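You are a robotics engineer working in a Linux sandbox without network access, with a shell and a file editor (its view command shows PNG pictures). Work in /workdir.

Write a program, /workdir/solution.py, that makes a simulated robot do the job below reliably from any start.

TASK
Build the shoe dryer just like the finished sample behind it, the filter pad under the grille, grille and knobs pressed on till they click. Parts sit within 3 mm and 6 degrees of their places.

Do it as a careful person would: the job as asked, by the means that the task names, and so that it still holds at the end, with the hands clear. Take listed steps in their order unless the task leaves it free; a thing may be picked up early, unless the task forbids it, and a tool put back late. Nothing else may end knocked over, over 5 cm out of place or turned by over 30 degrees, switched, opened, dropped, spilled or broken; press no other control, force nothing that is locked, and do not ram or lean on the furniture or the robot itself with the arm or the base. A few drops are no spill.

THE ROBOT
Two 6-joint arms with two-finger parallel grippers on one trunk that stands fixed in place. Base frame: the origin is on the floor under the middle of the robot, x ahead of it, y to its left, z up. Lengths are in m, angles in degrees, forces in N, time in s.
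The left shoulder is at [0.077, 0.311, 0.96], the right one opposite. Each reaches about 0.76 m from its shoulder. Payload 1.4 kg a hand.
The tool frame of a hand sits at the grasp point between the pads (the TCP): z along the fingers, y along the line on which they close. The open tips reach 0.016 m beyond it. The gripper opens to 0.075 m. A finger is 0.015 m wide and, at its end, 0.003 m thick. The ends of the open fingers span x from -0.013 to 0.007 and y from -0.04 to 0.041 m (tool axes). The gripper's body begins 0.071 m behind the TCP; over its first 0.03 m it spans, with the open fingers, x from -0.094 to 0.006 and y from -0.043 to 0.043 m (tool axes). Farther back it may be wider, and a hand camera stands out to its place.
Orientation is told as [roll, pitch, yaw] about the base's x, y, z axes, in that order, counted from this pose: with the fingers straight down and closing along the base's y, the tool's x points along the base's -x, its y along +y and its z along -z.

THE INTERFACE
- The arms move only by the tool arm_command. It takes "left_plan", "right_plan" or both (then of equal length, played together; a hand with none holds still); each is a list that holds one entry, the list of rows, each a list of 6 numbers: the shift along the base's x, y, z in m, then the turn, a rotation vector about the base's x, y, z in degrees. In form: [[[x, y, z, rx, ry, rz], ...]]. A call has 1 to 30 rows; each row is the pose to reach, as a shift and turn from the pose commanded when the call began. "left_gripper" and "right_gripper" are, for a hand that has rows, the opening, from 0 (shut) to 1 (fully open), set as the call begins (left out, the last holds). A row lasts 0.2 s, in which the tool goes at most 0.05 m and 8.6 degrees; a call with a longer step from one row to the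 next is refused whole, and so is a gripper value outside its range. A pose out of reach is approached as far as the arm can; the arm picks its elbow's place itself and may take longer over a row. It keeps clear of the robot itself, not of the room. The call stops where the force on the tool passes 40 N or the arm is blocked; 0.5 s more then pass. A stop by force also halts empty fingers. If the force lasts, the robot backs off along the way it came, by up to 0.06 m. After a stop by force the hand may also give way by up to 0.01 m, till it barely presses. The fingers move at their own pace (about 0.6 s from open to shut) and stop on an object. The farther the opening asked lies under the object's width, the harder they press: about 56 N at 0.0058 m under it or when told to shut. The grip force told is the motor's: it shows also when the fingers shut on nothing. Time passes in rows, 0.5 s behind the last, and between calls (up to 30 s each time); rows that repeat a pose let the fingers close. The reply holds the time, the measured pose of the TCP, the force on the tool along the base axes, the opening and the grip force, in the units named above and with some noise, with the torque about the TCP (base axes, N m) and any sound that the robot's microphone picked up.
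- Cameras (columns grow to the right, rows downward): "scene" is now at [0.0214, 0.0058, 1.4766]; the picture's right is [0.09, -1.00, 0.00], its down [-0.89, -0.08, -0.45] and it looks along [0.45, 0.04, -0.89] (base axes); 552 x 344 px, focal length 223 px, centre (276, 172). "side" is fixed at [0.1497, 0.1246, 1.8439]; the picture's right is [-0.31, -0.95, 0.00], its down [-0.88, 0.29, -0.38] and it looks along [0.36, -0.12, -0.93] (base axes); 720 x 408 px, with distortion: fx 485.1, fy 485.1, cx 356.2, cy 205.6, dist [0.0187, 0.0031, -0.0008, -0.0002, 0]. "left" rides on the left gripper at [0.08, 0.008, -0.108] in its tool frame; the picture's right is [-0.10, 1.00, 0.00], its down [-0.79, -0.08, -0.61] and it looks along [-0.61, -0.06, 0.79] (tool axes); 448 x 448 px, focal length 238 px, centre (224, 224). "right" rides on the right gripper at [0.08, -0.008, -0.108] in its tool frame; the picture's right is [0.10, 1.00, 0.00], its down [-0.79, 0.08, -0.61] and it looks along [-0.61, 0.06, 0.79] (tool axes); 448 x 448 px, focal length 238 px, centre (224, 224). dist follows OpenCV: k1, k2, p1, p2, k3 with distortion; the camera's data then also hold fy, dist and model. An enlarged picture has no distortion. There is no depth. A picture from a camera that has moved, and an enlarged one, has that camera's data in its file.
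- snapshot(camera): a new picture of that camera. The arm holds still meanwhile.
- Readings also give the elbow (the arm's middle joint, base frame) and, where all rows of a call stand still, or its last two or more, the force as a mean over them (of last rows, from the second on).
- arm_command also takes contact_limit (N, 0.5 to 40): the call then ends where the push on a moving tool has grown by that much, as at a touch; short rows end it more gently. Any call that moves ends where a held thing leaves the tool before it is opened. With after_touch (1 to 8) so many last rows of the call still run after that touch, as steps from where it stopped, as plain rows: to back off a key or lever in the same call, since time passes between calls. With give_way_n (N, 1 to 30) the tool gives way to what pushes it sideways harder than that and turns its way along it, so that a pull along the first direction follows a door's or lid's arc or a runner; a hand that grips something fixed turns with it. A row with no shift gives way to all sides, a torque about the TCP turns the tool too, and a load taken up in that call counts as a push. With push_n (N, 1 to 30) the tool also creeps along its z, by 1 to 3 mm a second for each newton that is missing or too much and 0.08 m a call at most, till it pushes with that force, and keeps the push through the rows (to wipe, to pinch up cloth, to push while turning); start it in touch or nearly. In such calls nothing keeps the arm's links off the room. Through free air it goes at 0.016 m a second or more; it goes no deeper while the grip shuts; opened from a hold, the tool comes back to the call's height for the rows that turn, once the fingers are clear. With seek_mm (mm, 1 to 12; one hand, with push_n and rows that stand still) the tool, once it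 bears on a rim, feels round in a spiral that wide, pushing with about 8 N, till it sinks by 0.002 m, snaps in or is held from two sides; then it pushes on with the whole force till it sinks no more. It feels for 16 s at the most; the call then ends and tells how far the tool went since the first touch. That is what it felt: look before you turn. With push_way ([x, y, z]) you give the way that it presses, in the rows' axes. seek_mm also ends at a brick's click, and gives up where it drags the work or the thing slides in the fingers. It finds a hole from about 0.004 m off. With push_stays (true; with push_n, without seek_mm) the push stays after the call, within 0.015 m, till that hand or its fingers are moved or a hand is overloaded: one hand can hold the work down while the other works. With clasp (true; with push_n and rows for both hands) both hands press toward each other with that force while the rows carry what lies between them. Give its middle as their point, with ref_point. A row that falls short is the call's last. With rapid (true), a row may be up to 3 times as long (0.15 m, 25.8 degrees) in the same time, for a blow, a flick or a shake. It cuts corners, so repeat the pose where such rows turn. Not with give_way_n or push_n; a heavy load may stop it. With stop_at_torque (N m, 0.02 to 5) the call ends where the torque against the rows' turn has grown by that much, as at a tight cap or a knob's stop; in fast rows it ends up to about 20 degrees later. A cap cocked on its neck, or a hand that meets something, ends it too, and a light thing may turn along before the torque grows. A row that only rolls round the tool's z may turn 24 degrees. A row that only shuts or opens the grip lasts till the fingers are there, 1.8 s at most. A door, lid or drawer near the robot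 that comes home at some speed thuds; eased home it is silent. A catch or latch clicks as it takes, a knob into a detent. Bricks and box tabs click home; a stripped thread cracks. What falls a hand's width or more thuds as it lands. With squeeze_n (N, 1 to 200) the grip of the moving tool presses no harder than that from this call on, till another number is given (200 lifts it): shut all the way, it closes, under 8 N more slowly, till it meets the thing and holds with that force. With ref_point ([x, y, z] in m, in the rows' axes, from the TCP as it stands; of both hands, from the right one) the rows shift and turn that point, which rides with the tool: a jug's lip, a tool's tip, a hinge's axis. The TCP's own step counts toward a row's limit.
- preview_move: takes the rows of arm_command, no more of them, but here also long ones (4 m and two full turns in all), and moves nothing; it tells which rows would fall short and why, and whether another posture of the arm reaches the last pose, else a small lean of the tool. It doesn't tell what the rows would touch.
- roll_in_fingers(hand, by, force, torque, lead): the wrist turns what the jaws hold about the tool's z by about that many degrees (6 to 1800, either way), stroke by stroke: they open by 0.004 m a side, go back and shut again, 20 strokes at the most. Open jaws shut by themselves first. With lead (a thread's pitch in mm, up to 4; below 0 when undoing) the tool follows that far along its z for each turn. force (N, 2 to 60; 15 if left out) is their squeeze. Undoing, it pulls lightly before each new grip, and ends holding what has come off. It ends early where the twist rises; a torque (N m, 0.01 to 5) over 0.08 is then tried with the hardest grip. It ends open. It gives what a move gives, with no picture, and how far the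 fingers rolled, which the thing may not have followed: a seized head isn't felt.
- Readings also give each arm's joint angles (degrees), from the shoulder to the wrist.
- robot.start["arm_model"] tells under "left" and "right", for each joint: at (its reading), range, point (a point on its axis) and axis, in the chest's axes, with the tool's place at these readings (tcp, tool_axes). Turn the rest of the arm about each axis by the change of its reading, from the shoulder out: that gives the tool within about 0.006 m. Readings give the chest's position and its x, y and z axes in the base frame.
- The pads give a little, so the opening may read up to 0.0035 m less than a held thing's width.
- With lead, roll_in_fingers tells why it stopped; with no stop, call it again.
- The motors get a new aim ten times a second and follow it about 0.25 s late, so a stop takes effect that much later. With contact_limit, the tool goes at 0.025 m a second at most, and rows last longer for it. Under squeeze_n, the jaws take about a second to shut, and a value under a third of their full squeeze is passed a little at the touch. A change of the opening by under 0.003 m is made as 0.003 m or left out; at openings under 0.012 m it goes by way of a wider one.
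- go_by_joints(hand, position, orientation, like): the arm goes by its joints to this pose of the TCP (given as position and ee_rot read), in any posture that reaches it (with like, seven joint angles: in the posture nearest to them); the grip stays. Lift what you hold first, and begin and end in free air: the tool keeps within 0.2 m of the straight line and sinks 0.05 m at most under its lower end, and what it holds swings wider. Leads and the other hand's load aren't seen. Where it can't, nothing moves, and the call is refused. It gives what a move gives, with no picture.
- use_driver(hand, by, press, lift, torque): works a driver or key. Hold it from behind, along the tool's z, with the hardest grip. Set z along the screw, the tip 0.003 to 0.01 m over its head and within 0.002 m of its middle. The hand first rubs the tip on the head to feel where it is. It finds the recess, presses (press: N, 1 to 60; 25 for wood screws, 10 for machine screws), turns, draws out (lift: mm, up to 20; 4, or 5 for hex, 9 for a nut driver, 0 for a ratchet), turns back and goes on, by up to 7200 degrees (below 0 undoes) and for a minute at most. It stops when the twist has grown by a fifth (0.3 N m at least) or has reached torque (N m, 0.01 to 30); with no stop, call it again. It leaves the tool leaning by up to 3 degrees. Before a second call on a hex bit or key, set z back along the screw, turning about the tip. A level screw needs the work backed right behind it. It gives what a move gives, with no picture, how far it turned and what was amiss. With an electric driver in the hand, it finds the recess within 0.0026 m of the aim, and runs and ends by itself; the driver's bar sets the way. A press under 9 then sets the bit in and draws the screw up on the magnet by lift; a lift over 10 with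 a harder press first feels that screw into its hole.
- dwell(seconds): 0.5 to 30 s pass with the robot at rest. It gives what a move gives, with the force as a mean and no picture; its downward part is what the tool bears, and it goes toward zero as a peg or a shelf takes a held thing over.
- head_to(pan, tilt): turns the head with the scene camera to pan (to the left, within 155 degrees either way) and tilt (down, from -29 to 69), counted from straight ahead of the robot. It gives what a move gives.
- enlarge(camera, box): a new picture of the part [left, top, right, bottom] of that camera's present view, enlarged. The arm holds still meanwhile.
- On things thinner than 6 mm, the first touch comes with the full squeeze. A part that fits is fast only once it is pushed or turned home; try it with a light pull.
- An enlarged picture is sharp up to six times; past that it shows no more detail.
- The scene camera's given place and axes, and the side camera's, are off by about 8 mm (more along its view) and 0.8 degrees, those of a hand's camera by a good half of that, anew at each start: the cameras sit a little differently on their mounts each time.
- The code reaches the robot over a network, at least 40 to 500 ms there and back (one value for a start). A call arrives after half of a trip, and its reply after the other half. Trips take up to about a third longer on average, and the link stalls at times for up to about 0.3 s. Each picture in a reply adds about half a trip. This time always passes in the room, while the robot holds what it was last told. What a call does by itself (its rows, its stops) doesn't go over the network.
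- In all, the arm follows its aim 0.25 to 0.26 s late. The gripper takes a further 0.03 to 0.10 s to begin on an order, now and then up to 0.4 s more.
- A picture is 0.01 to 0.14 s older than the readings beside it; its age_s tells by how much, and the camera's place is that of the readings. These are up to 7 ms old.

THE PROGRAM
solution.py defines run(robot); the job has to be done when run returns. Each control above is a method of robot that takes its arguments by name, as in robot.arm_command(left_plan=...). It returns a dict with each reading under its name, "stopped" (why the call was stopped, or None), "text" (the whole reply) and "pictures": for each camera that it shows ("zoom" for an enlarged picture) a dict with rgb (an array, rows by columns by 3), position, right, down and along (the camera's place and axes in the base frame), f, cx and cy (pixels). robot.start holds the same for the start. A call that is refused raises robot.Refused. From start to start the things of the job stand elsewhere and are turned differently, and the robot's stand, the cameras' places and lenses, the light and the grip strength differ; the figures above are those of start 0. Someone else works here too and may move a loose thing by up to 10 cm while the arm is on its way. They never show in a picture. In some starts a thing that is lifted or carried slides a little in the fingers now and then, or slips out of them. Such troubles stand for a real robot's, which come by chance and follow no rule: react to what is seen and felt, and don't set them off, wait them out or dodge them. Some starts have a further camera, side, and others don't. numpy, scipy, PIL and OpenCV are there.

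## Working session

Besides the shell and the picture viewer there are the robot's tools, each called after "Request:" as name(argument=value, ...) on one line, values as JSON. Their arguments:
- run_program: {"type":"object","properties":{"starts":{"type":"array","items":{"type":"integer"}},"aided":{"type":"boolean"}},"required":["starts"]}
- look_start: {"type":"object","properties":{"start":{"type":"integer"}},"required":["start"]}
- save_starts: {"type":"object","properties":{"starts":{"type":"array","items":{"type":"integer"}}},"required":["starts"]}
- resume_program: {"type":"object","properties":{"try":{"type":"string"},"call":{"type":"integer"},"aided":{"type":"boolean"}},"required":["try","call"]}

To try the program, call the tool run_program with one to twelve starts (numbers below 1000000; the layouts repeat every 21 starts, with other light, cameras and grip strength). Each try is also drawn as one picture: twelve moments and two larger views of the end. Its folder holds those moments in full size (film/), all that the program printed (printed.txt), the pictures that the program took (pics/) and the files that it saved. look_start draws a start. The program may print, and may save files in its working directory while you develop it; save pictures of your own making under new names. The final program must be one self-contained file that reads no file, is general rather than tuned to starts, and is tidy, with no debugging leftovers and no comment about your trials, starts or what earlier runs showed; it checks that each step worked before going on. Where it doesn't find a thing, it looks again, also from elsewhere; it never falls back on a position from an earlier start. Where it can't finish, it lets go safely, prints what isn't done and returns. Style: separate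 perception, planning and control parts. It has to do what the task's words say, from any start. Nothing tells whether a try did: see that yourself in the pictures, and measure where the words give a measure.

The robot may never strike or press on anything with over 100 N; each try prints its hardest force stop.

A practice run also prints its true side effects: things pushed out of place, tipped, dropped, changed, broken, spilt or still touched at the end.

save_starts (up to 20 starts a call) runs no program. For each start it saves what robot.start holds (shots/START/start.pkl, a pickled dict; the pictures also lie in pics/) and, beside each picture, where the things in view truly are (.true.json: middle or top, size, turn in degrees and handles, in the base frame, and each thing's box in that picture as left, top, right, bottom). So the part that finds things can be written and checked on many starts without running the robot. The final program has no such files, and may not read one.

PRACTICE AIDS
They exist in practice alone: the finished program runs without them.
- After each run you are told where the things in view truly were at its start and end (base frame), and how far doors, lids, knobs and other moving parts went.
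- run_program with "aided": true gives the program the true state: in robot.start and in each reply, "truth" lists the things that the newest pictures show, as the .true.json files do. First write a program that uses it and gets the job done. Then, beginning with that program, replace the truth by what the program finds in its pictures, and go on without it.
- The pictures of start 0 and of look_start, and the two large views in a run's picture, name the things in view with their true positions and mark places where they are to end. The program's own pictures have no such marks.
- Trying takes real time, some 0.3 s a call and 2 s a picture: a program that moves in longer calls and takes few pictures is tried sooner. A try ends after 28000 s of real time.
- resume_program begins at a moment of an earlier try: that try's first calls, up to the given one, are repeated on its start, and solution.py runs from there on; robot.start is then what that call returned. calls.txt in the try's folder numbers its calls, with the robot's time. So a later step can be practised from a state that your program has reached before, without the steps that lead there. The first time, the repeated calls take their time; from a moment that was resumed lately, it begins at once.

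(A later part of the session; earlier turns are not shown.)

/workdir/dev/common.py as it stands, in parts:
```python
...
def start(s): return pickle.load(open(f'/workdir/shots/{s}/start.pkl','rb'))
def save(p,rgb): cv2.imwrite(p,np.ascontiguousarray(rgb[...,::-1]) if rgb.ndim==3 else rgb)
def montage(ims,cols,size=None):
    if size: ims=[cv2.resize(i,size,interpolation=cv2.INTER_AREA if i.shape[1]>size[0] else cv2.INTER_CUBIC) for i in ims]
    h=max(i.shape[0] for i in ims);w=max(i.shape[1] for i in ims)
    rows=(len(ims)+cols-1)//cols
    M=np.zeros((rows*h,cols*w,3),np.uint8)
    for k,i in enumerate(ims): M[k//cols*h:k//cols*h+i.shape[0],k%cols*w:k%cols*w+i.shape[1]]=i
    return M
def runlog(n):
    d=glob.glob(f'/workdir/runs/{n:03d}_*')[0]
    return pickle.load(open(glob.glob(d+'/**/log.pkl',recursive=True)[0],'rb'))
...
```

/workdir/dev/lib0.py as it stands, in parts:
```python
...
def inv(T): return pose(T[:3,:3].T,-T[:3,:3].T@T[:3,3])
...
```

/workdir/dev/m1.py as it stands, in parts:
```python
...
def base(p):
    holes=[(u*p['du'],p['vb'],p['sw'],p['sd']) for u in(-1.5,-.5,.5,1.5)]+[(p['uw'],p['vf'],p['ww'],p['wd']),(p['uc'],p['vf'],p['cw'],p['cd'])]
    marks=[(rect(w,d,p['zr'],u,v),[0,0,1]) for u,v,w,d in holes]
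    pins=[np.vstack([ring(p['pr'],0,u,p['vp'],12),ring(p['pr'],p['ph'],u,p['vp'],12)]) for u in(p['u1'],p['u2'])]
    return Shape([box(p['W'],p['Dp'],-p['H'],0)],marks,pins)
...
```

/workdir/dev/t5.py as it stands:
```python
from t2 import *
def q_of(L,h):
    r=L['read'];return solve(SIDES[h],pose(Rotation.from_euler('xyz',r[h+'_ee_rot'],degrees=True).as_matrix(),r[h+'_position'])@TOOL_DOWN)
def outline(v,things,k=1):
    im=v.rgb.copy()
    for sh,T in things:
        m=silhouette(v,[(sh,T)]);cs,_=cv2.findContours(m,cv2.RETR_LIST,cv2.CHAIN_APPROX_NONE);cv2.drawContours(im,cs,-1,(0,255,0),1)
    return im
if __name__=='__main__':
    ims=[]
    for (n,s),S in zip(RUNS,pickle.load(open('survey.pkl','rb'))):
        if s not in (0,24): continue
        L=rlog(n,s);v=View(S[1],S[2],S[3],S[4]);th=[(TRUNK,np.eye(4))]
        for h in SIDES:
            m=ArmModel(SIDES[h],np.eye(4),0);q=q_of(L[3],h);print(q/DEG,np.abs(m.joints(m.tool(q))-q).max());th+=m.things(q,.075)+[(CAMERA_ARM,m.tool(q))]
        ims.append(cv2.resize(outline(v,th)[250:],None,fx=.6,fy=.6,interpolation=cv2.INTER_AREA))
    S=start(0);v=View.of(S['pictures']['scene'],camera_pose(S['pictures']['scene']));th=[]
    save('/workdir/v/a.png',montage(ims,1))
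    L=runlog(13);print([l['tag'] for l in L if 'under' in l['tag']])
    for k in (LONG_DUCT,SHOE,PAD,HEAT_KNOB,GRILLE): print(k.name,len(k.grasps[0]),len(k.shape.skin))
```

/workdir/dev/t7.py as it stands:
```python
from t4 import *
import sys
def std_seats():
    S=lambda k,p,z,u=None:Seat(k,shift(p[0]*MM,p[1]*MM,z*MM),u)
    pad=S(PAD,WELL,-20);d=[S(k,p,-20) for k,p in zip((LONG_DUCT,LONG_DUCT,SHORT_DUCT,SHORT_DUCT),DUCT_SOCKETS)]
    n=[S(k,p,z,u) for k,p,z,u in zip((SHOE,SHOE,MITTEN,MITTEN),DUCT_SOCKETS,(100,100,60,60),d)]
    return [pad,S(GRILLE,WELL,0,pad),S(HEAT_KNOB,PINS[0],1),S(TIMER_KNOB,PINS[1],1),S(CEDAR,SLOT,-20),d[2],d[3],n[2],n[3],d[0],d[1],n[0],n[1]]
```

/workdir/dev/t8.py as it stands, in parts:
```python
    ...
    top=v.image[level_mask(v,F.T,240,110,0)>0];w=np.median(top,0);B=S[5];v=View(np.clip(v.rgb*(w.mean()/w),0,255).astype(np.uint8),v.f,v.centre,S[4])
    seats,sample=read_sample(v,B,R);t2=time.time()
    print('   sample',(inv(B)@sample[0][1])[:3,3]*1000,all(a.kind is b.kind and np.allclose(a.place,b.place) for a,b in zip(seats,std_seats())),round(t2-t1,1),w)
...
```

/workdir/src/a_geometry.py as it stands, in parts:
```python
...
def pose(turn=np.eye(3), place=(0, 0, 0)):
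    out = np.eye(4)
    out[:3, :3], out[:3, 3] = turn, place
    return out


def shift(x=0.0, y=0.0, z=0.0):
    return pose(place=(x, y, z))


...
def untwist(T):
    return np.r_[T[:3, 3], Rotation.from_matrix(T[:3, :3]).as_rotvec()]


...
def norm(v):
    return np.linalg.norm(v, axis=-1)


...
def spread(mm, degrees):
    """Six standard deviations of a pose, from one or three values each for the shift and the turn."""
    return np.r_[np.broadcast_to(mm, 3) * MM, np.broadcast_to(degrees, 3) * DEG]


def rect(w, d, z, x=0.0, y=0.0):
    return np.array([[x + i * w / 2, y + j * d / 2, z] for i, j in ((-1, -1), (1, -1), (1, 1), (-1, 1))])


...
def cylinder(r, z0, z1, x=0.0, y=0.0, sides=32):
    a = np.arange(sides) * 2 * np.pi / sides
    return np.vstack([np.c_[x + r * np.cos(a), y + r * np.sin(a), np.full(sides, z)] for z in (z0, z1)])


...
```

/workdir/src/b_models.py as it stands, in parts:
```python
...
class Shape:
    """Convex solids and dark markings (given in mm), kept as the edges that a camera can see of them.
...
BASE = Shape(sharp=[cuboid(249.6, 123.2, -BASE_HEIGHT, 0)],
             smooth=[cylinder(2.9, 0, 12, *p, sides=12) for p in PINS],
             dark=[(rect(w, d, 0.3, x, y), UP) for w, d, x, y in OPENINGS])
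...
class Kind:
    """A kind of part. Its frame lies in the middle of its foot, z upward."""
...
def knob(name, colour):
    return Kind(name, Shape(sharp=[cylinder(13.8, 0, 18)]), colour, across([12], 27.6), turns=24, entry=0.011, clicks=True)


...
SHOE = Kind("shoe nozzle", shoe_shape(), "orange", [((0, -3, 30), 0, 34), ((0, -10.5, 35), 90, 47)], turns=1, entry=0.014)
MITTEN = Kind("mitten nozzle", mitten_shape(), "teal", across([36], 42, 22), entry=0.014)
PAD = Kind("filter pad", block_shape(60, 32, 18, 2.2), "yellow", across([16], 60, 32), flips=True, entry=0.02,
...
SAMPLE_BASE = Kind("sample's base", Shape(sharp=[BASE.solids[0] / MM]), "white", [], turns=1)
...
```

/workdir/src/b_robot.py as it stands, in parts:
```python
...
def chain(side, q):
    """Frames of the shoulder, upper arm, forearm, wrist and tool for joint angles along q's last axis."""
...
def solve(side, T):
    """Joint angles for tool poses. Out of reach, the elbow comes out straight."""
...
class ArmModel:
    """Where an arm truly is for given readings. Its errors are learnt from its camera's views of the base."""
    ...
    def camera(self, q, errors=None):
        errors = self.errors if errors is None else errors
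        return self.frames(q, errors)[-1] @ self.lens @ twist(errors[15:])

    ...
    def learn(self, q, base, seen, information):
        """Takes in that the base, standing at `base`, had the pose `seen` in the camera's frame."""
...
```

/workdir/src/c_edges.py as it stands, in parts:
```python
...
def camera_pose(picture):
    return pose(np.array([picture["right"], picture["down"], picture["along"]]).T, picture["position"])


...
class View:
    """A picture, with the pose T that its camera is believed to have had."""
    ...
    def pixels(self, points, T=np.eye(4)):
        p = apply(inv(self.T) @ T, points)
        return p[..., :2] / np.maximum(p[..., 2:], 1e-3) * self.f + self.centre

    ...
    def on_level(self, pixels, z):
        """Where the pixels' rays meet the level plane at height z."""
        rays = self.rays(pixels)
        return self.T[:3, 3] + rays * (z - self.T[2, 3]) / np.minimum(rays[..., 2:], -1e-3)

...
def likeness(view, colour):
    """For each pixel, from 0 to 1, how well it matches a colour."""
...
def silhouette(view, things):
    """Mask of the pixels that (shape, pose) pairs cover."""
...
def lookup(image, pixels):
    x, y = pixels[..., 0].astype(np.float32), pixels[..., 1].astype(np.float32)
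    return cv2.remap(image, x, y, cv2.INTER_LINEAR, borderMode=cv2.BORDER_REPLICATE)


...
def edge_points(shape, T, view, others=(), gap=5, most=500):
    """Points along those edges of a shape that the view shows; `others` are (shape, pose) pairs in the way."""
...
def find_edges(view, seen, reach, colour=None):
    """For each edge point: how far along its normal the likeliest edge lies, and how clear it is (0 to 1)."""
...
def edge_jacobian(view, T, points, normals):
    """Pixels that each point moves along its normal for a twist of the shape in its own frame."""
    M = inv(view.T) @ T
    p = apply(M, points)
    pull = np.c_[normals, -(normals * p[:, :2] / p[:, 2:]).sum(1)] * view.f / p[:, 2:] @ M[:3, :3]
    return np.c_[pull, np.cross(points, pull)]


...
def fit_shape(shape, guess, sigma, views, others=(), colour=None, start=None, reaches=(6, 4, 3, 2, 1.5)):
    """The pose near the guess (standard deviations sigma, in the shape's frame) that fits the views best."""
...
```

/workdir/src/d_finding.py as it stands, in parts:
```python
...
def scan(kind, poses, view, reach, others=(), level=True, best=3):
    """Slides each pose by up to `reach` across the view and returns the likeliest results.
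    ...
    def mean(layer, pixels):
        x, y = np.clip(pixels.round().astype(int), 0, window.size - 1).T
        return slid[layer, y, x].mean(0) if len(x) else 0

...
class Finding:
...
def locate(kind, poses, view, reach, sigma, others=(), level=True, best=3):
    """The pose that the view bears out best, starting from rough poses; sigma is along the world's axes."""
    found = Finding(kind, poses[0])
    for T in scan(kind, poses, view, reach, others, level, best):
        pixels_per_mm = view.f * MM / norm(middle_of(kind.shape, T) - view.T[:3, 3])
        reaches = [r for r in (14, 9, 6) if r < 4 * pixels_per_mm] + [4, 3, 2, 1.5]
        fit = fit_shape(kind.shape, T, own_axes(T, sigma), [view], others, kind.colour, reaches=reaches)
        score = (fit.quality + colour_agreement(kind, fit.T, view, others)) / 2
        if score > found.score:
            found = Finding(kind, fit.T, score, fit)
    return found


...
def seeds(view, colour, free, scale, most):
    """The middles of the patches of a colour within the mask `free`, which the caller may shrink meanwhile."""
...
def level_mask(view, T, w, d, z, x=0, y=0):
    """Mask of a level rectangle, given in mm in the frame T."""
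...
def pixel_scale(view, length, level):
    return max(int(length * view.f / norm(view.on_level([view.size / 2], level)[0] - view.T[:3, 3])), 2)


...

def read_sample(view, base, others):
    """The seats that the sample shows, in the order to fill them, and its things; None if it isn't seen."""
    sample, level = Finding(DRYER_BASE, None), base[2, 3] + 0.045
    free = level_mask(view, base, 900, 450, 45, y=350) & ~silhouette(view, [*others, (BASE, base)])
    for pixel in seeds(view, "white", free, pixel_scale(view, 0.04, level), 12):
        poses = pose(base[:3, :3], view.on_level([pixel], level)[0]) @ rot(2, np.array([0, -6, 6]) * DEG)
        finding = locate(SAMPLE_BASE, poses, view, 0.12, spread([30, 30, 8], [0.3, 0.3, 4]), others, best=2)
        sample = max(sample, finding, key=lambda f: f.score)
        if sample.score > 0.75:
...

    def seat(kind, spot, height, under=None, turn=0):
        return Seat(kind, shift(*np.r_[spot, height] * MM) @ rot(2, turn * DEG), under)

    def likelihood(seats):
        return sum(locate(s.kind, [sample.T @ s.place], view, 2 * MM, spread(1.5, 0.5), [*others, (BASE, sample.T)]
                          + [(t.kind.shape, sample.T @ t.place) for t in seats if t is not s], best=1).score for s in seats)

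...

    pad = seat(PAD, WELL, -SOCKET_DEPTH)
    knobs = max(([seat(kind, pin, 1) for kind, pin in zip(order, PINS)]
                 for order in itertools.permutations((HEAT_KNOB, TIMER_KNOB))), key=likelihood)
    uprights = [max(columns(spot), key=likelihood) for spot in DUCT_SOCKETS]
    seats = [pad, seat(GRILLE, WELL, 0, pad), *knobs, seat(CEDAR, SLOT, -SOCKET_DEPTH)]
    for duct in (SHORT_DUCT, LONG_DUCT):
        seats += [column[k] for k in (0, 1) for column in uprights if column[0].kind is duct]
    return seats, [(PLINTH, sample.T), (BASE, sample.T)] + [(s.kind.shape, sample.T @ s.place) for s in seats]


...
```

View /workdir/v/a.png

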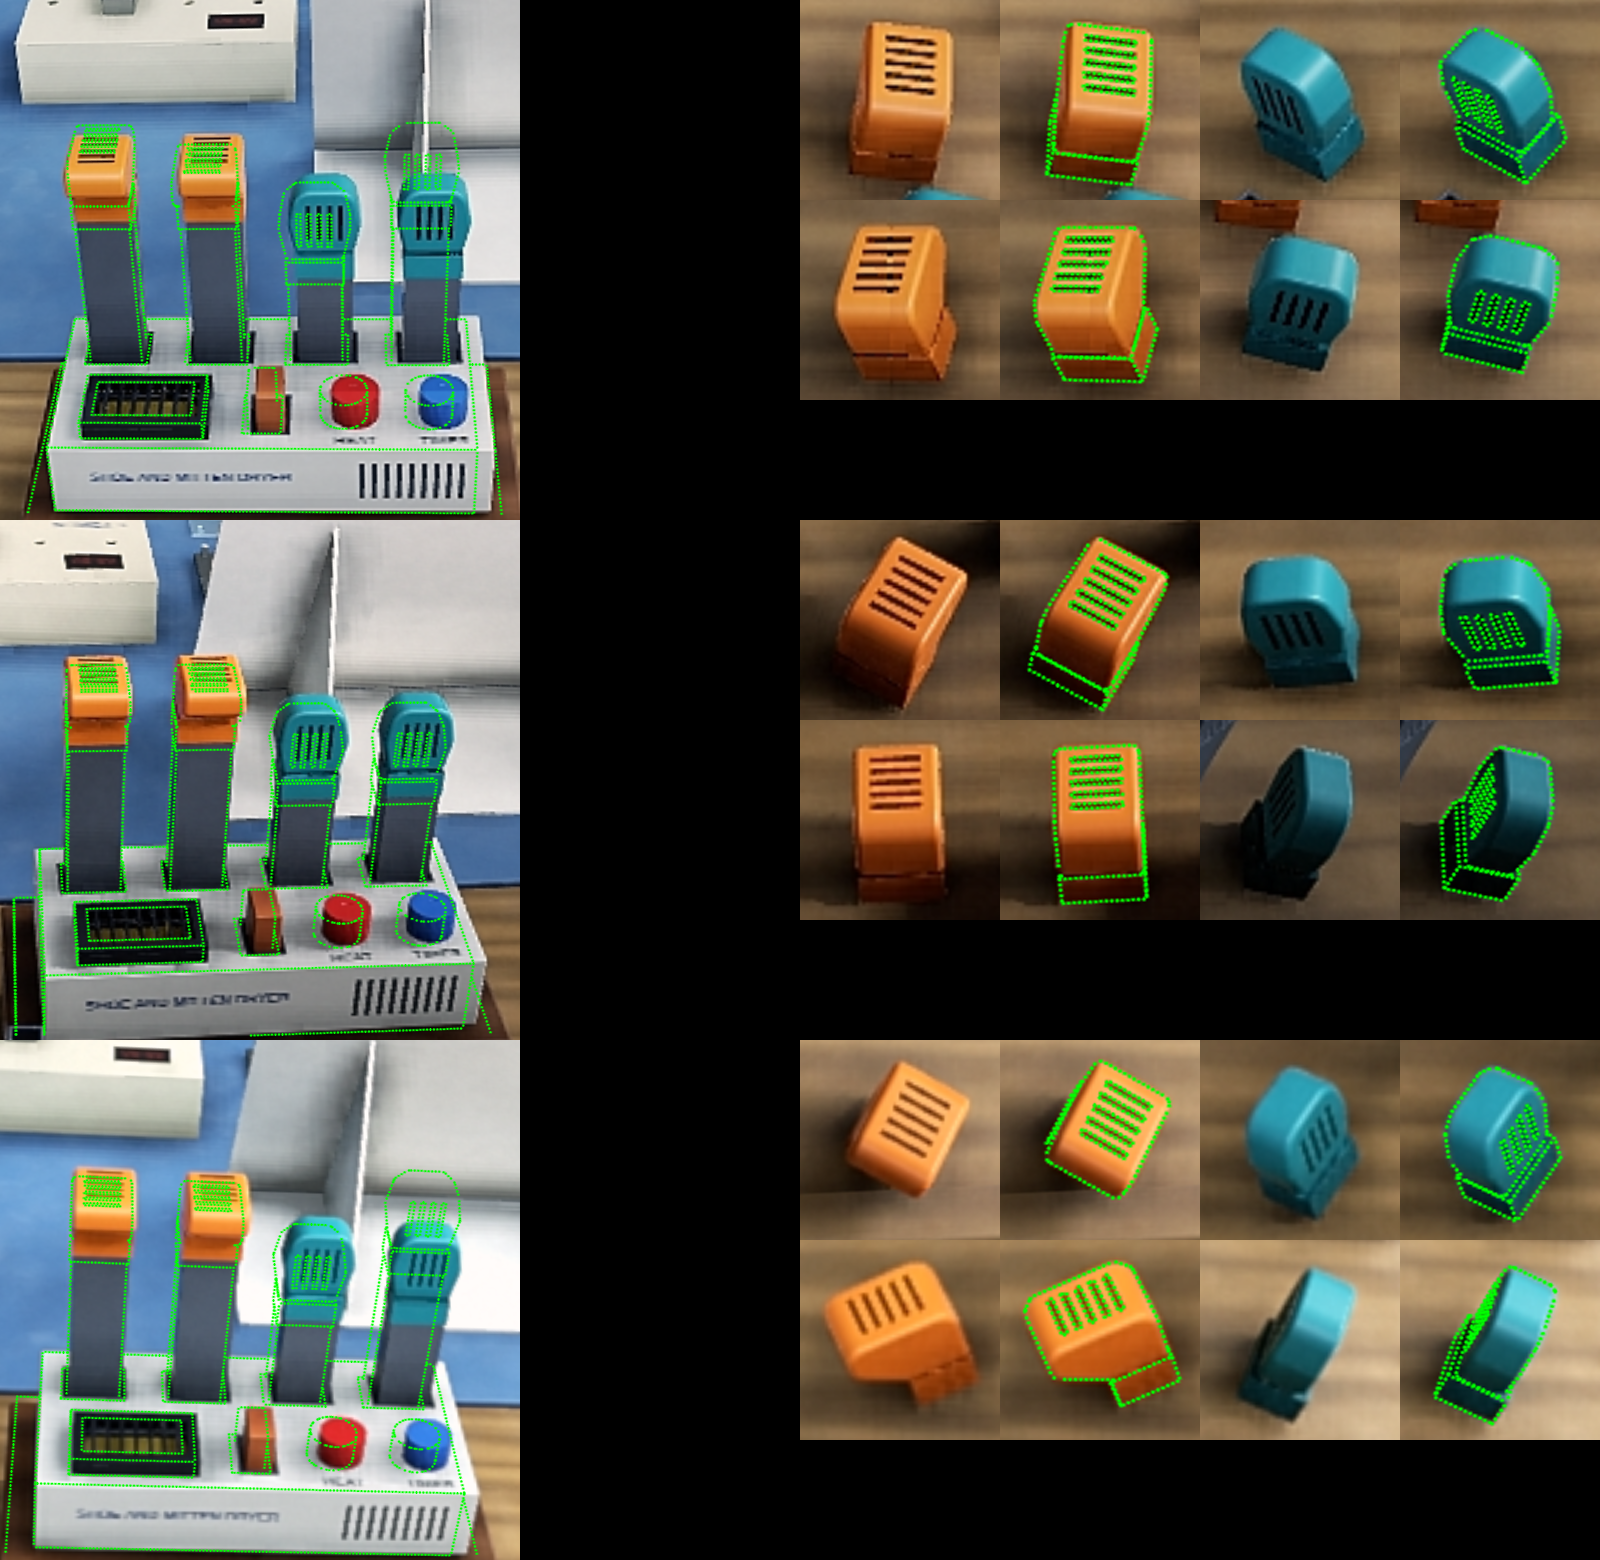

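```bash
cd /workdir/dev && python3 - <<'E'
from t8 import *
ims=[]
for n in (7,11,12,13,3,4,5):
    try: L=runlog(n)
    except Exception as e: print(n,e);continue
    tags=[l['tag'] for l in L];print(n,len(tags),[t for t in tags if 'knob' in t or 'sam' in t])
    for l in L:
        if 'knob' in l['tag'] and l['tag'].endswith(':z') and len(ims)<12: ims.append(l['pic']['rgb'])
save('/workdir/v/a.png',montage(ims,4,(400,400)))
E
```

```text
7 42 []
11 16 ['timer knob hover:right', 'timer knob held:right', 'timer knob under:left', 'timer knob under:left:z', 'timer knob align:right', 'timer knob align:right', 'timer knob align:right', 'timer knob down:right', 'timer knob pushed:right', 'timer knob left:right']
12 14 ['timer knob hover:right', 'timer knob held:right', 'timer knob align:right', 'timer knob align:right', 'timer knob down:right', 'timer knob pushed:right', 'timer knob left:right']
13 38 []
3 list index out of range
4 list index out of range
5 15 []
```

View /workdir/v/a.png

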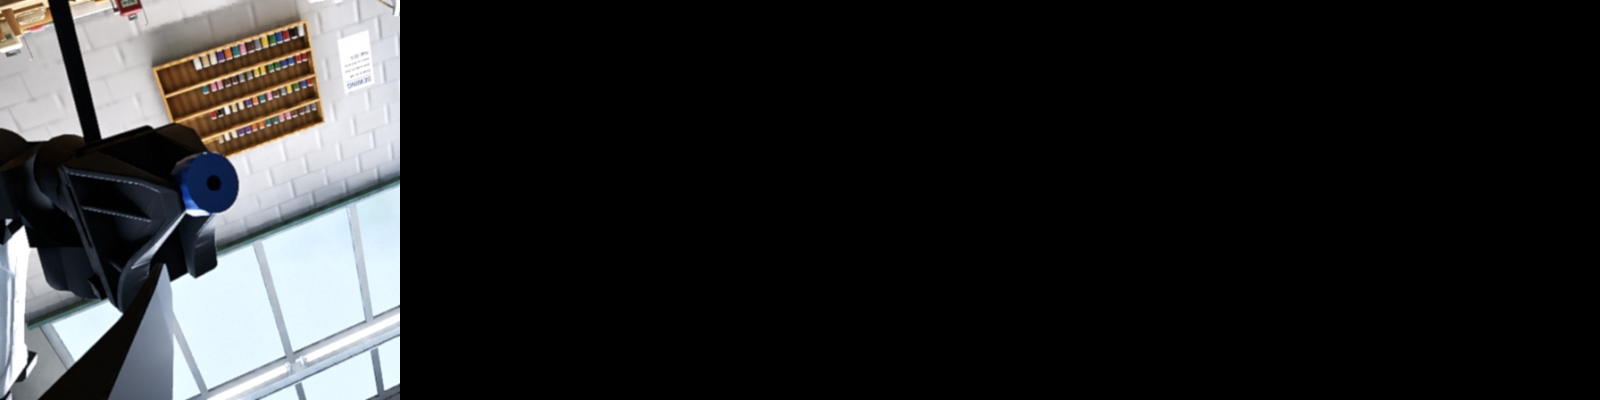

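```bash
cd /workdir/dev && python3 - <<'E'
from t8 import *
ims=[]
L=runlog(5);print([l['tag'] for l in L])
L7=runlog(7);print([l['tag'] for l in L7])
for l in L:
    if l['tag'].endswith(':z') and 'scene' in l['tag']: ims.append(l['pic']['rgb'])
def crops(rgb,col):
    v=View(rgb,100,(0,0),np.eye(4));m=(likeness(v,col)>.8).astype(np.uint8);n,_,st,c=cv2.connectedComponentsWithStats(m)
    out=[]
    for k in range(1,n):
        x,y,w,h,a=st[k]
        if a>500 and .6<w/h<1.6 and a>.6*w*h and w<200: r=max(w,h)//2+6;out.append(cv2.resize(cv2.getRectSubPix(rgb,(2*int(r),2*int(r)),tuple(c[k])),(200,200),interpolation=cv2.INTER_CUBIC))
    return out
K=[]
for l in L+L7+runlog(11)+runlog(12): K+=crops(l['pic']['rgb'],'red')+crops(l['pic']['rgb'],'blue')
print(len(K));save('/workdir/v/a.png',montage(K[:32],8))
E
```

```text
['side view:left', 'side view:left:z', ':scene', ':scene:z', ':side:z', 'back view:left', 'back view:left:z', 'front view:left', 'front view:left:z', 'grip1:right', 'grip1:right:z', 'grip0.5:right', 'grip0.5:right:z', 'grip0:right', 'grip0:right:z']
['shoe:right:z', 'shoe:right:z', 'shoe:right:z', 'shoe:right:z', 'shoe:right:z', 'shoe:right:z', 'shoe:right:z', 'shoe:right:z', 'shoe:right:z', 'mitten:right:z', 'mitten:right:z', 'mitten:right:z', 'mitten:right:z', 'mitten:right:z', 'mitten:right:z', 'mitten:right:z', 'mitten:right:z', 'mitten:right:z', 'cedar:right:z', 'cedar:right:z', 'cedar:right:z', 'cedar:right:z', 'short:right:z', 'short:right:z', 'short:right:z', 'short:right:z', 'long:right:z', 'long:right:z', 'long:right:z', 'long:right:z', 'pad:right:z', 'pad:right:z', 'pad:right:z', 'pad:right:z', 'grille:right:z', 'grille:right:z', 'grille:right:z', 'grille:right:z', 'timer:right:z', 'timer:right:z', 'timer:right:z', 'timer:right:z']
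40
```

View /workdir/v/a.png

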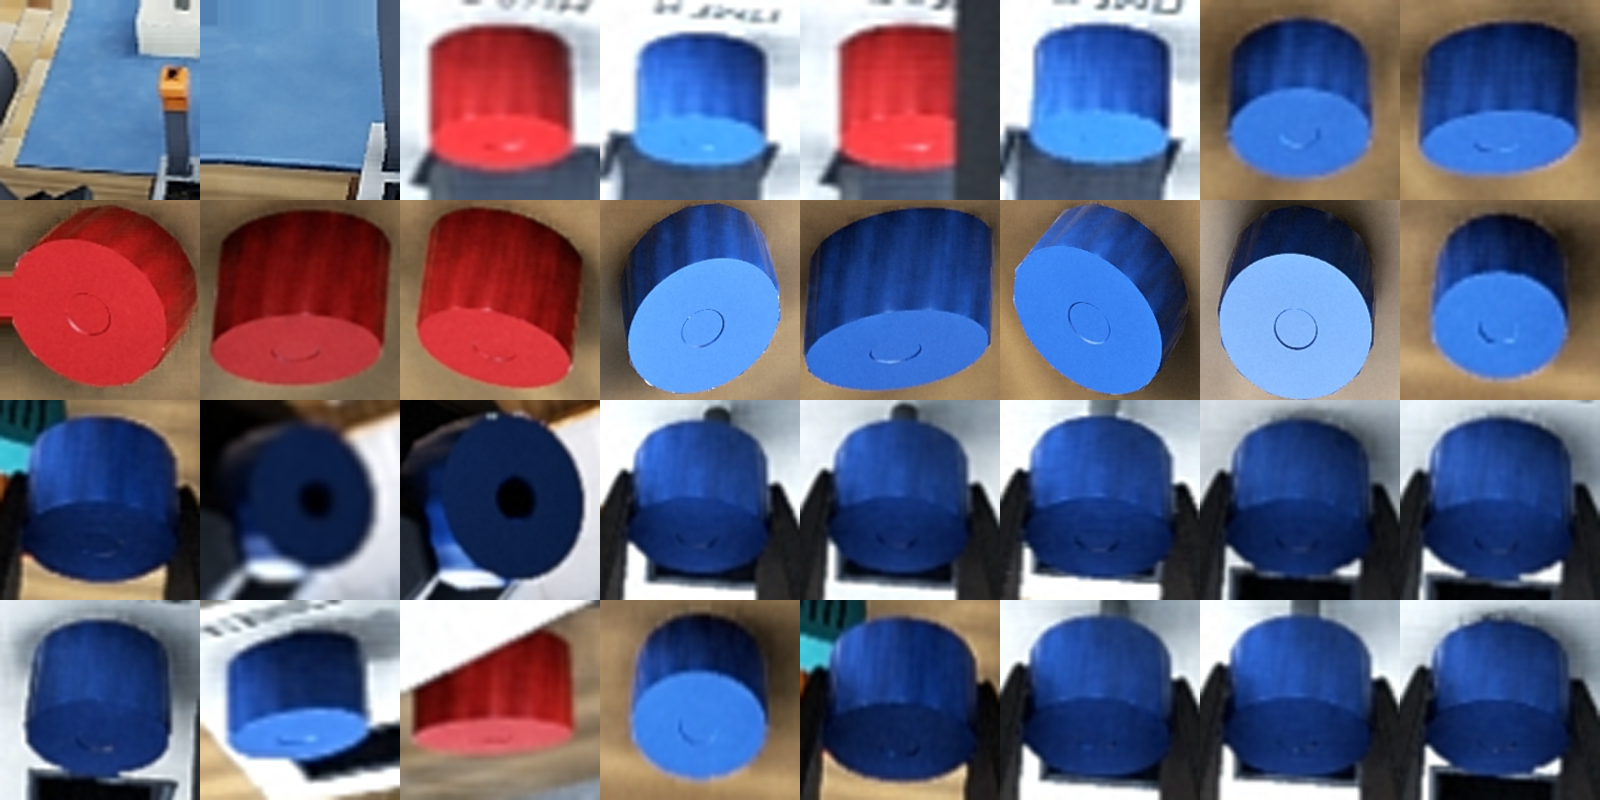

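```bash
cd /workdir && python3 - <<'E'
p='/workdir/src/d_finding.py';s=open(p).read()
a=s.index('def read_sample');b=s.index('    def seat(kind, spot')
s=s[:a]+'''def find_sample(view, base, others):
    """The sample's base: a white box like the empty one, on a plinth behind it."""
    best = Finding(SAMPLE_BASE, None)
    free = level_mask(view, base, 900, 450, 50, y=350) & ~silhouette(view, [*others, (BASE, base)])
    for pixel in seeds(view, "white", free, pixel_scale(view, 0.04, base[2, 3]), 12):
        for level in base[2, 3] + np.arange(0.02, 0.11, 0.02) if best.score < 0.75 else ():
            poses = pose(base[:3, :3], view.on_level([pixel], level)[0]) @ rot(2, np.array([0, -5, 5]) * DEG)
            finding = locate(SAMPLE_BASE, poses, view, 0.12, spread(20, [0.3, 0.3, 4]), others, best=1)
            best = max(best, finding, key=lambda f: f.score)
    return best


def read_sample(view, sample, others):
    """The seats that the sample shows filled, in the order to fill them: low and front before high and back."""

'''+s[b:]
s=s.replace("sample.T","sample").replace('''    return seats, [(PLINTH, sample), (BASE, sample)] + [(s.kind.shape, sample @ s.place) for s in seats]
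''','''    return seats
''')
s=s.replace('''    found = Finding(kind, poses[0])
    for T in scan(kind, poses, view, reach, others, level, best):
''','''    found = Finding(kind, poses[0])
    starts = scan(kind, poses, view, reach, others, level, best)
    if kind is SHOE and level and len(poses) > 1:
        starts += [T @ SHOE_REVERSED for T in starts[:1]]
    for T in starts:
''')
open(p,'w').write(s)
p='/workdir/src/b_models.py';s=open(p).read()
s=s.replace('''    return Kind(name, Shape(sharp=[cylinder(13.8, 0, 18)]), colour,''','''    shape = Shape(sharp=[cylinder(13.8, 0, 18)], dark=[(cylinder(4, 0, 0, sides=12)[:12], (0, 0, -1))])
    return Kind(name, shape, colour,''')
s=s.replace('''MITTEN = Kind(''','''SHOE_REVERSED = shift(y=-0.022) @ rot(2, np.pi)   # from above, it looks nearly the same like this
MITTEN = Kind(''')
open(p,'w').write(s)
p='/workdir/dev/t8.py';s=open(p).read()
s=s.replace("seats,sample=read_sample(v,B,R);","G=find_sample(v,B,R);seats=read_sample(v,G.T,R);sample=[(PLINTH,G.T),(BASE,G.T)]+[(x.kind.shape,G.T@x.place) for x in seats];print('   ',G.score,end='');")
open(p,'w').write(s)
E
cd dev; python3 t8.py
```

```text
0 base 0.78 [-8.4  13.03  5.01  0.31 -0.31 -0.17] 2.5
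    0.6545208096504211   sample [ -0.14 296.05  66.75] True 5.4 [201.85 207.03 211.74]
    13 2.2
     shoe nozzle 0.9 0.95 [0.3 4.2] [0.57 0.35 0.74] 1.0
3 base 0.82 [11.98  3.33  3.15  1.11 -1.07  0.69] 1.5
    0.6209268867969513   sample [  0.15 288.59  69.23] True 3.9 [217.17 221.33 220.04]
    10 4.1
     mitten nozzle 0.78 0.76 [0.1 0.8] [0.65 0.24 0.74] 1.0
24 base 0.71 [ -4.66  -6.67 -14.43  -0.42  -0.21  -0.01] 1.7
    0.5998254716396332   sample [  0.19 287.69  69.34] True 3.8 [193.64 201.74 202.26]
    12 2.6
     mitten nozzle 0.74 0.7 [0.6 0.6] [0.65 0.24 0.74] 1.0
1 base 0.69 [-6.67 -9.01  0.07 -0.24 -0.11 -0.64] 4.2
    0.5549401342868805   sample [  3.71 349.93  18.7 ] False 3.8 [193.82 199.96 202.33]
    12 5.1
     shoe nozzle 0.8 0.84 [  1.  179.7] [ 0.41 -0.15  0.74] 1.0
     filter grille 0.8 0.77 [0.2 0.5] [ 0.42 -0.03  0.74] 1.0
     cedar block 0.79 0.89 [0.1 1.9] [ 0.44 -0.2   0.74] 1.0
     timer knob 0.77 0.78 [0.3 4.1] [ 0.43 -0.33  0.74] 1.0
     filter pad 0.74 0.74 [0.6 2.9] [ 0.5  -0.35  0.74] 1.0
     mitten nozzle 0.6 0.51 [0.7 4. ] [ 0.51 -0.52  0.74] 1.0
12 base 0.71 [-7.79 13.36  2.71  0.27 -0.35  0.41] 2.8
    0.5331231355667114   sample [ -1.78 347.36  23.87] False 3.2 [189.65 192.41 191.85]
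    13 2.1
13 base 0.73 [-0.25 -8.22  6.32 -0.47 -0.83 -0.99] 3.3
    0.599801629781723   sample [ -0.01 352.2   16.57] False 4.0 [211.63 216.63 218.14]
    12 2.9
     filter pad 0.77 0.74 [0.  0.4] [ 0.45 -0.33  0.74] 1.0
     mitten nozzle 0.71 0.56 [0.4 0.5] [ 0.45 -0.18  0.74] 1.0
15 base 0.63 [  2.24   5.09 -11.61  -0.07  -0.32   0.31] 3.0
    0.6154131889343262   sample [  5.06 318.29  44.81] True 4.1 [165.08 189.04 193.03]
    13 3.3
     shoe nozzle 0.78 0.84 [0.1 2.1] [ 0.49 -0.34  0.74] 1.0
     timer knob 0.77 0.8 [0.1 0.1] [ 0.38 -0.33  0.74] 1.0
     mitten nozzle 0.71 0.51 [0.1 1.1] [0.52 0.15 0.74] 1.0
16 base 0.83 [-2.92 -1.75 -8.95 -0.35 -0.19 -0.57] 6.8
    0.7355798780918121   sample [  1.15 296.2   63.41] True 5.0 [234.33 243.28 245.32]
    13 2.8
     timer knob 0.74 0.93 [0.1 1.2] [ 0.41 -0.47  0.74] 1.0
     mitten nozzle 0.73 0.63 [0.1 0.6] [ 0.54 -0.44  0.74] 1.0
18 base 0.83 [ 1.2   5.7   7.25  0.02 -0.75  0.19] 4.9
    0.6800281405448914   sample [  0.01 290.22  69.69] True 4.6 [218.65 223.42 222.27]
    13 2.2
     cedar block 0.87 0.88 [0.2 6.9] [ 0.5  -0.56  0.74] 1.0
```

```bash
cd /workdir/dev && cat > t10.py <<'E'
from t5 import *
OFF={'left':np.radians([-0.71,-1.3,1.75,-3.49,-0.73,4.5]),'right':np.radians([.31,.18,.3,-.96,.26,-2.59])}
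def models0():
    S=start(0);M={}
    for h in SIDES:
        q=q_of({'read':S},h);lens=inv(chain(SIDES[h],q)[-1])@camera_pose(S['pictures'][h]);M[h]=ArmModel(SIDES[h],lens,0);M[h].errors[:6]=OFF[h]
    return M
B0=shift(.52,.03,.79)@rot(2,-np.pi/2)
def q_pic(m,p): return solve(m.side,camera_pose(p)@inv(m.lens))
if __name__=='__main__':
    M=models0();out=[]
    for l in runlog(6):
        h=l['tag'].split(':')[1];v=View.of(l['pic'],M[h].camera(q_pic(M[h],l['pic'])))
        F=fit_shape(BASE,B0,spread(8,1.5),[v],reaches=(10,6,4,3,2,1.5));e=(inv(F.T)@v.T)[:3,3]
        X,Z=np.meshgrid(np.arange(-130,130,.2),np.arange(4,-54,-.2));P=np.stack([X,X*0-61.6,Z],-1)*MM
        px=v.pixels(P.reshape(-1,3),F.T).reshape(X.shape+(2,))
        if e[1]<-.15 and F.quality>.6: out.append((norm(px[40,900]-px[200,1150]),l['tag'],lookup(v.rgb,px),F.quality))
    out.sort(key=lambda o:-o[0]);print([(o[1],round(o[0]),round(o[3],2)) for o in out[:8]])
    save('/workdir/v/a.png',montage([o[2] for o in out[:3]],1))
    for o in out[:4]:
        g=o[2].mean(2);r=g[110:170].mean(0);t=(r[880:1220].max()+r[880:1220].min())/2;e=np.flatnonzero(np.diff(r[850:1240]>t))+850.5;e=e*.2-130;print(e.round(1))
        c=g[:,[int((x+130)/.2) for x in (e[::2]+e[1::2])/2]].mean(1);print(4-.2*(np.flatnonzero(np.diff(c[40:250]>t))+40.5))
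E
python3 t10.py
```

```text
[('base:right:z', 177, 0.91), ('base:right:z', 143, 0.82), ('base:right:z', 135, 0.91), ('base:right:z', 130, 0.98), ('base:right:z', 125, 0.85), ('base:right:z', 120, 0.86), ('base:right:z', 119, 0.98), ('base:right:z', 116, 0.99)]
[ 49.7  53.5  56.7  61.1  64.1  69.1  72.7  74.5 115.5 116.7]
[ -9.3 -40.7]
[ 49.5  52.7  56.5  59.9  63.5  66.9  70.7  73.9  77.7  80.9  84.7  87.9  91.7  95.1 101.3 106.1]
[ -9.9 -36.7]
[ 49.5  52.7  56.5  59.7  63.5  66.9  70.5  73.7  77.5  80.7  84.7  87.7  91.7  94.9  98.7 101.9 106.1 110.1]
[-10.1 -37.5]
[ 49.9  52.9  56.9  60.1  63.9  67.1  70.9  74.1  77.9  81.1  84.9  88.1  91.9  95.1  98.9 102.1 112.5]Traceback (most recent call last):
  File "/workdir/dev/t10.py", line 22, in <module>
    c=g[:,[int((x+130)/.2) for x in (e[::2]+e[1::2])/2]].mean(1);print(4-.2*(np.flatnonzero(np.diff(c[40:250]>t))+40.5))
                                     ~~~~~~^~~~~~~~
ValueError: operands could not be broadcast together with shapes (9,) (8,) 
```

View /workdir/v/a.png

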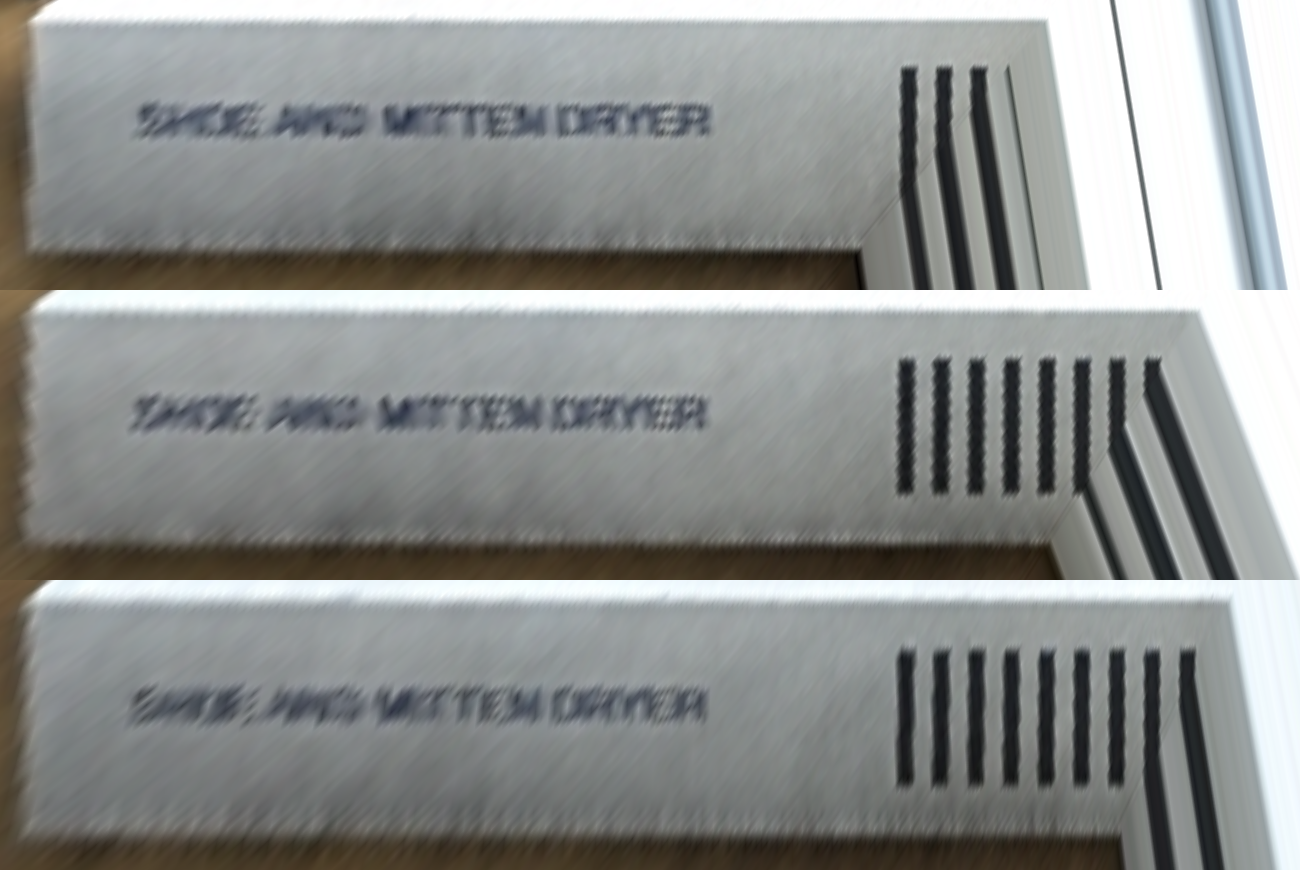

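```bash
cd /workdir/dev && cat > t11.py <<'E'
from t10 import *
M=models0();V=[]
for l in runlog(6):
    h=l['tag'].split(':')[1];q=q_pic(M[h],l['pic']);v=View.of(l['pic'],M[h].camera(q))
    F=fit_shape(BASE,B0,spread(8,1.5),[v],reaches=(10,6,4,3,2,1.5));V.append([h,q,v,F.T,l['tag']])
def mk(p):
    W,Dp,H,du,vb,sw,sd,uw,vf,ww,wd,cw,cd,zr,pr,ph,u1,u2,Hs,ins=p
    O=[(sw,sd,du*k,vb) for k in(-1.5,-.5,.5,1.5)]+[(ww,wd,uw,vf),(cw,cd,0,vf)]
    return Shape(sharp=[np.vstack([rect(W,Dp,0),rect(W-ins,Dp-ins,-H)])],smooth=[cylinder(pr,0,ph,u,vf,sides=12) for u in(u1,u2)],dark=[(rect(w,d,zr,x,y),UP) for w,d,x,y in O])
names='W,Dp,H,du,vb,sw,sd,uw,vf,ww,wd,cw,cd,zr,pr,ph,u1,u2,Hs,ins'.split(',')
def calib(mk,p,sig,V,names,its=4,colour=None,psig=spread(8,1.5)):
    p=np.array(p,float);p0=p.copy()
    for it in range(its):
        sh=mk(p);A=np.diag(1/np.array(sig)**2);b=-A@(p-p0);alts=[mk(p+e*.02) for e in np.eye(len(p))];Q=[]
        for x in V:
            v=x[2];F=fit_shape(sh,x[3],psig,[v],colour=colour,reaches=(4,3,2,1.5));x[3]=T=F.T;Q.append(F.quality)
            seen=edge_points(sh,T,v);r=max(2,min(6,1.5*v.f*MM/norm((inv(T)@v.T)[:3,3])));off,cl=find_edges(v,seen,r,colour)
            d=sh.ends[:,1]-sh.ends[:,0];t=np.clip(((seen.points[:,None]-sh.ends[:,0])*d).sum(2)/(d*d).sum(1),0,1)
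            k=norm(sh.ends[:,0]+t[...,None]*d-seen.points[:,None]).argmin(1);t=t[np.arange(len(k)),k][:,None]
            Jp=[]
            for a in alts:
                E=a.ends.reshape(-1,3);e0=E[norm(sh.ends[k,0][:,None]-E).argmin(1)];e1=E[norm(sh.ends[k,1][:,None]-E).argmin(1)]
                Jp.append(((v.pixels(e0*(1-t)+e1*t,T)-seen.pixels)*seen.normals).sum(1)/.02)
            Jp=np.array(Jp).T;Jt=edge_jacobian(v,T,seen.points,seen.normals);w=cl/(1+(off/r/.6)**2)**2/4
            Htt=Jt.T@(Jt*w[:,None])+np.diag(1/psig**2);Hpt=Jp.T@(Jt*w[:,None]);K=Hpt@inv(Htt)
            A+=Jp.T@(Jp*w[:,None])-K@Hpt.T;b+=Jp.T@(w*off)-K@(Jt.T@(w*off))
        p+=np.linalg.solve(A,b)
    print(round(np.mean(Q),3),dict(zip(names,p.round(2).tolist())));return p
if __name__=='__main__':
    p=[249.6,123.2,47,62,30.25,38.4,30.4,-70,-31.35,67,39,22.6,34.7,.3,2.9,12,48,98,0,0]
    sig=[2,2,3,.001]+[1]*14+[1,.001]
    for sel in (lambda x:x[4].endswith('z'),lambda x:not x[4].endswith('z')):
        W=[x for x in V if sel(x)];print(len(W));pp=calib(mk,p,sig,W,names)
        for h in SIDES:
            m=M[h];m.sightings=[];m.errors[:]=0
            for x in W:
                if x[0]==h: F=fit_shape(mk(pp),x[3],spread(8,1.5),[x[2]],reaches=(2,1.5));m.learn(x[1],B0,inv(x[2].T)@F.T,F.information)
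            r=np.array([untwist(a@m.camera(q)@s) for q,a,s,w in m.sightings])/spread(1,1);print(h,len(r),r.std(0),m.errors/np.r_[[DEG]*9,spread(1,1),spread(1,1)])
E
python3 t11.py
```

```text
52
0.968 {'W': 249.82, 'Dp': 123.66, 'H': 46.04, 'du': 62.0, 'vb': 30.2, 'sw': 38.6, 'sd': 30.66, 'uw': -70.09, 'vf': -31.71, 'ww': 67.12, 'wd': 39.13, 'cw': 22.78, 'cd': 34.88, 'zr': 0.5, 'pr': 2.84, 'ph': 11.97, 'u1': 48.09, 'u2': 98.07, 'Hs': 0.0, 'ins': 0.0}
left 26 [0.69 0.53 0.44 0.13 0.11 0.11] [  0.32  -0.77   0.27  -3.74  -0.85   5.42   1.83   0.09   0.76 -14.35  -4.11   3.1    0.23  -0.04   0.14  -5.29   2.73  -0.96   0.7   -0.13   0.26]
right 26 [0.75 0.56 0.23 0.1  0.08 0.1 ] [-0.11 -0.01  0.71 -1.53  0.82 -2.72  1.41  0.11 -0.07 -3.4   1.75  1.31 -0.36 -0.93 -0.06  1.09 -1.86 -2.62 -0.41 -0.04 -0.16]
0
nan {'W': 249.6, 'Dp': 123.2, 'H': 47.0, 'du': 62.0, 'vb': 30.25, 'sw': 38.4, 'sd': 30.4, 'uw': -70.0, 'vf': -31.35, 'ww': 67.0, 'wd': 39.0, 'cw': 22.6, 'cd': 34.7, 'zr': 0.3, 'pr': 2.9, 'ph': 12.0, 'u1': 48.0, 'u2': 98.0, 'Hs': 0.0, 'ins': 0.0}
numpy/_core/fromnumeric.py:3860: RuntimeWarning: Mean of empty slice.
  return _methods._mean(a, axis=axis, dtype=dtype,
numpy/_core/_methods.py:144: RuntimeWarning: invalid value encountered in scalar divide
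  ret = ret.dtype.type(ret / rcount)
Traceback (most recent call last):
  File "/workdir/dev/t11.py", line 38, in <module>
    r=np.array([untwist(a@m.camera(q)@s) for q,a,s,w in m.sightings])/spread(1,1);print(h,len(r),r.std(0),m.errors/np.r_[[DEG]*9,spread(1,1),spread(1,1)])
      ~~~~~~~~~~~~~~~~~~~~~~~~~~~~~~~~~~~~~~~~~~~~~~~~~~~~~~~~~~~~~~~^~~~~~~~~~~~
ValueError: operands could not be broadcast together with shapes (0,) (6,) 
```

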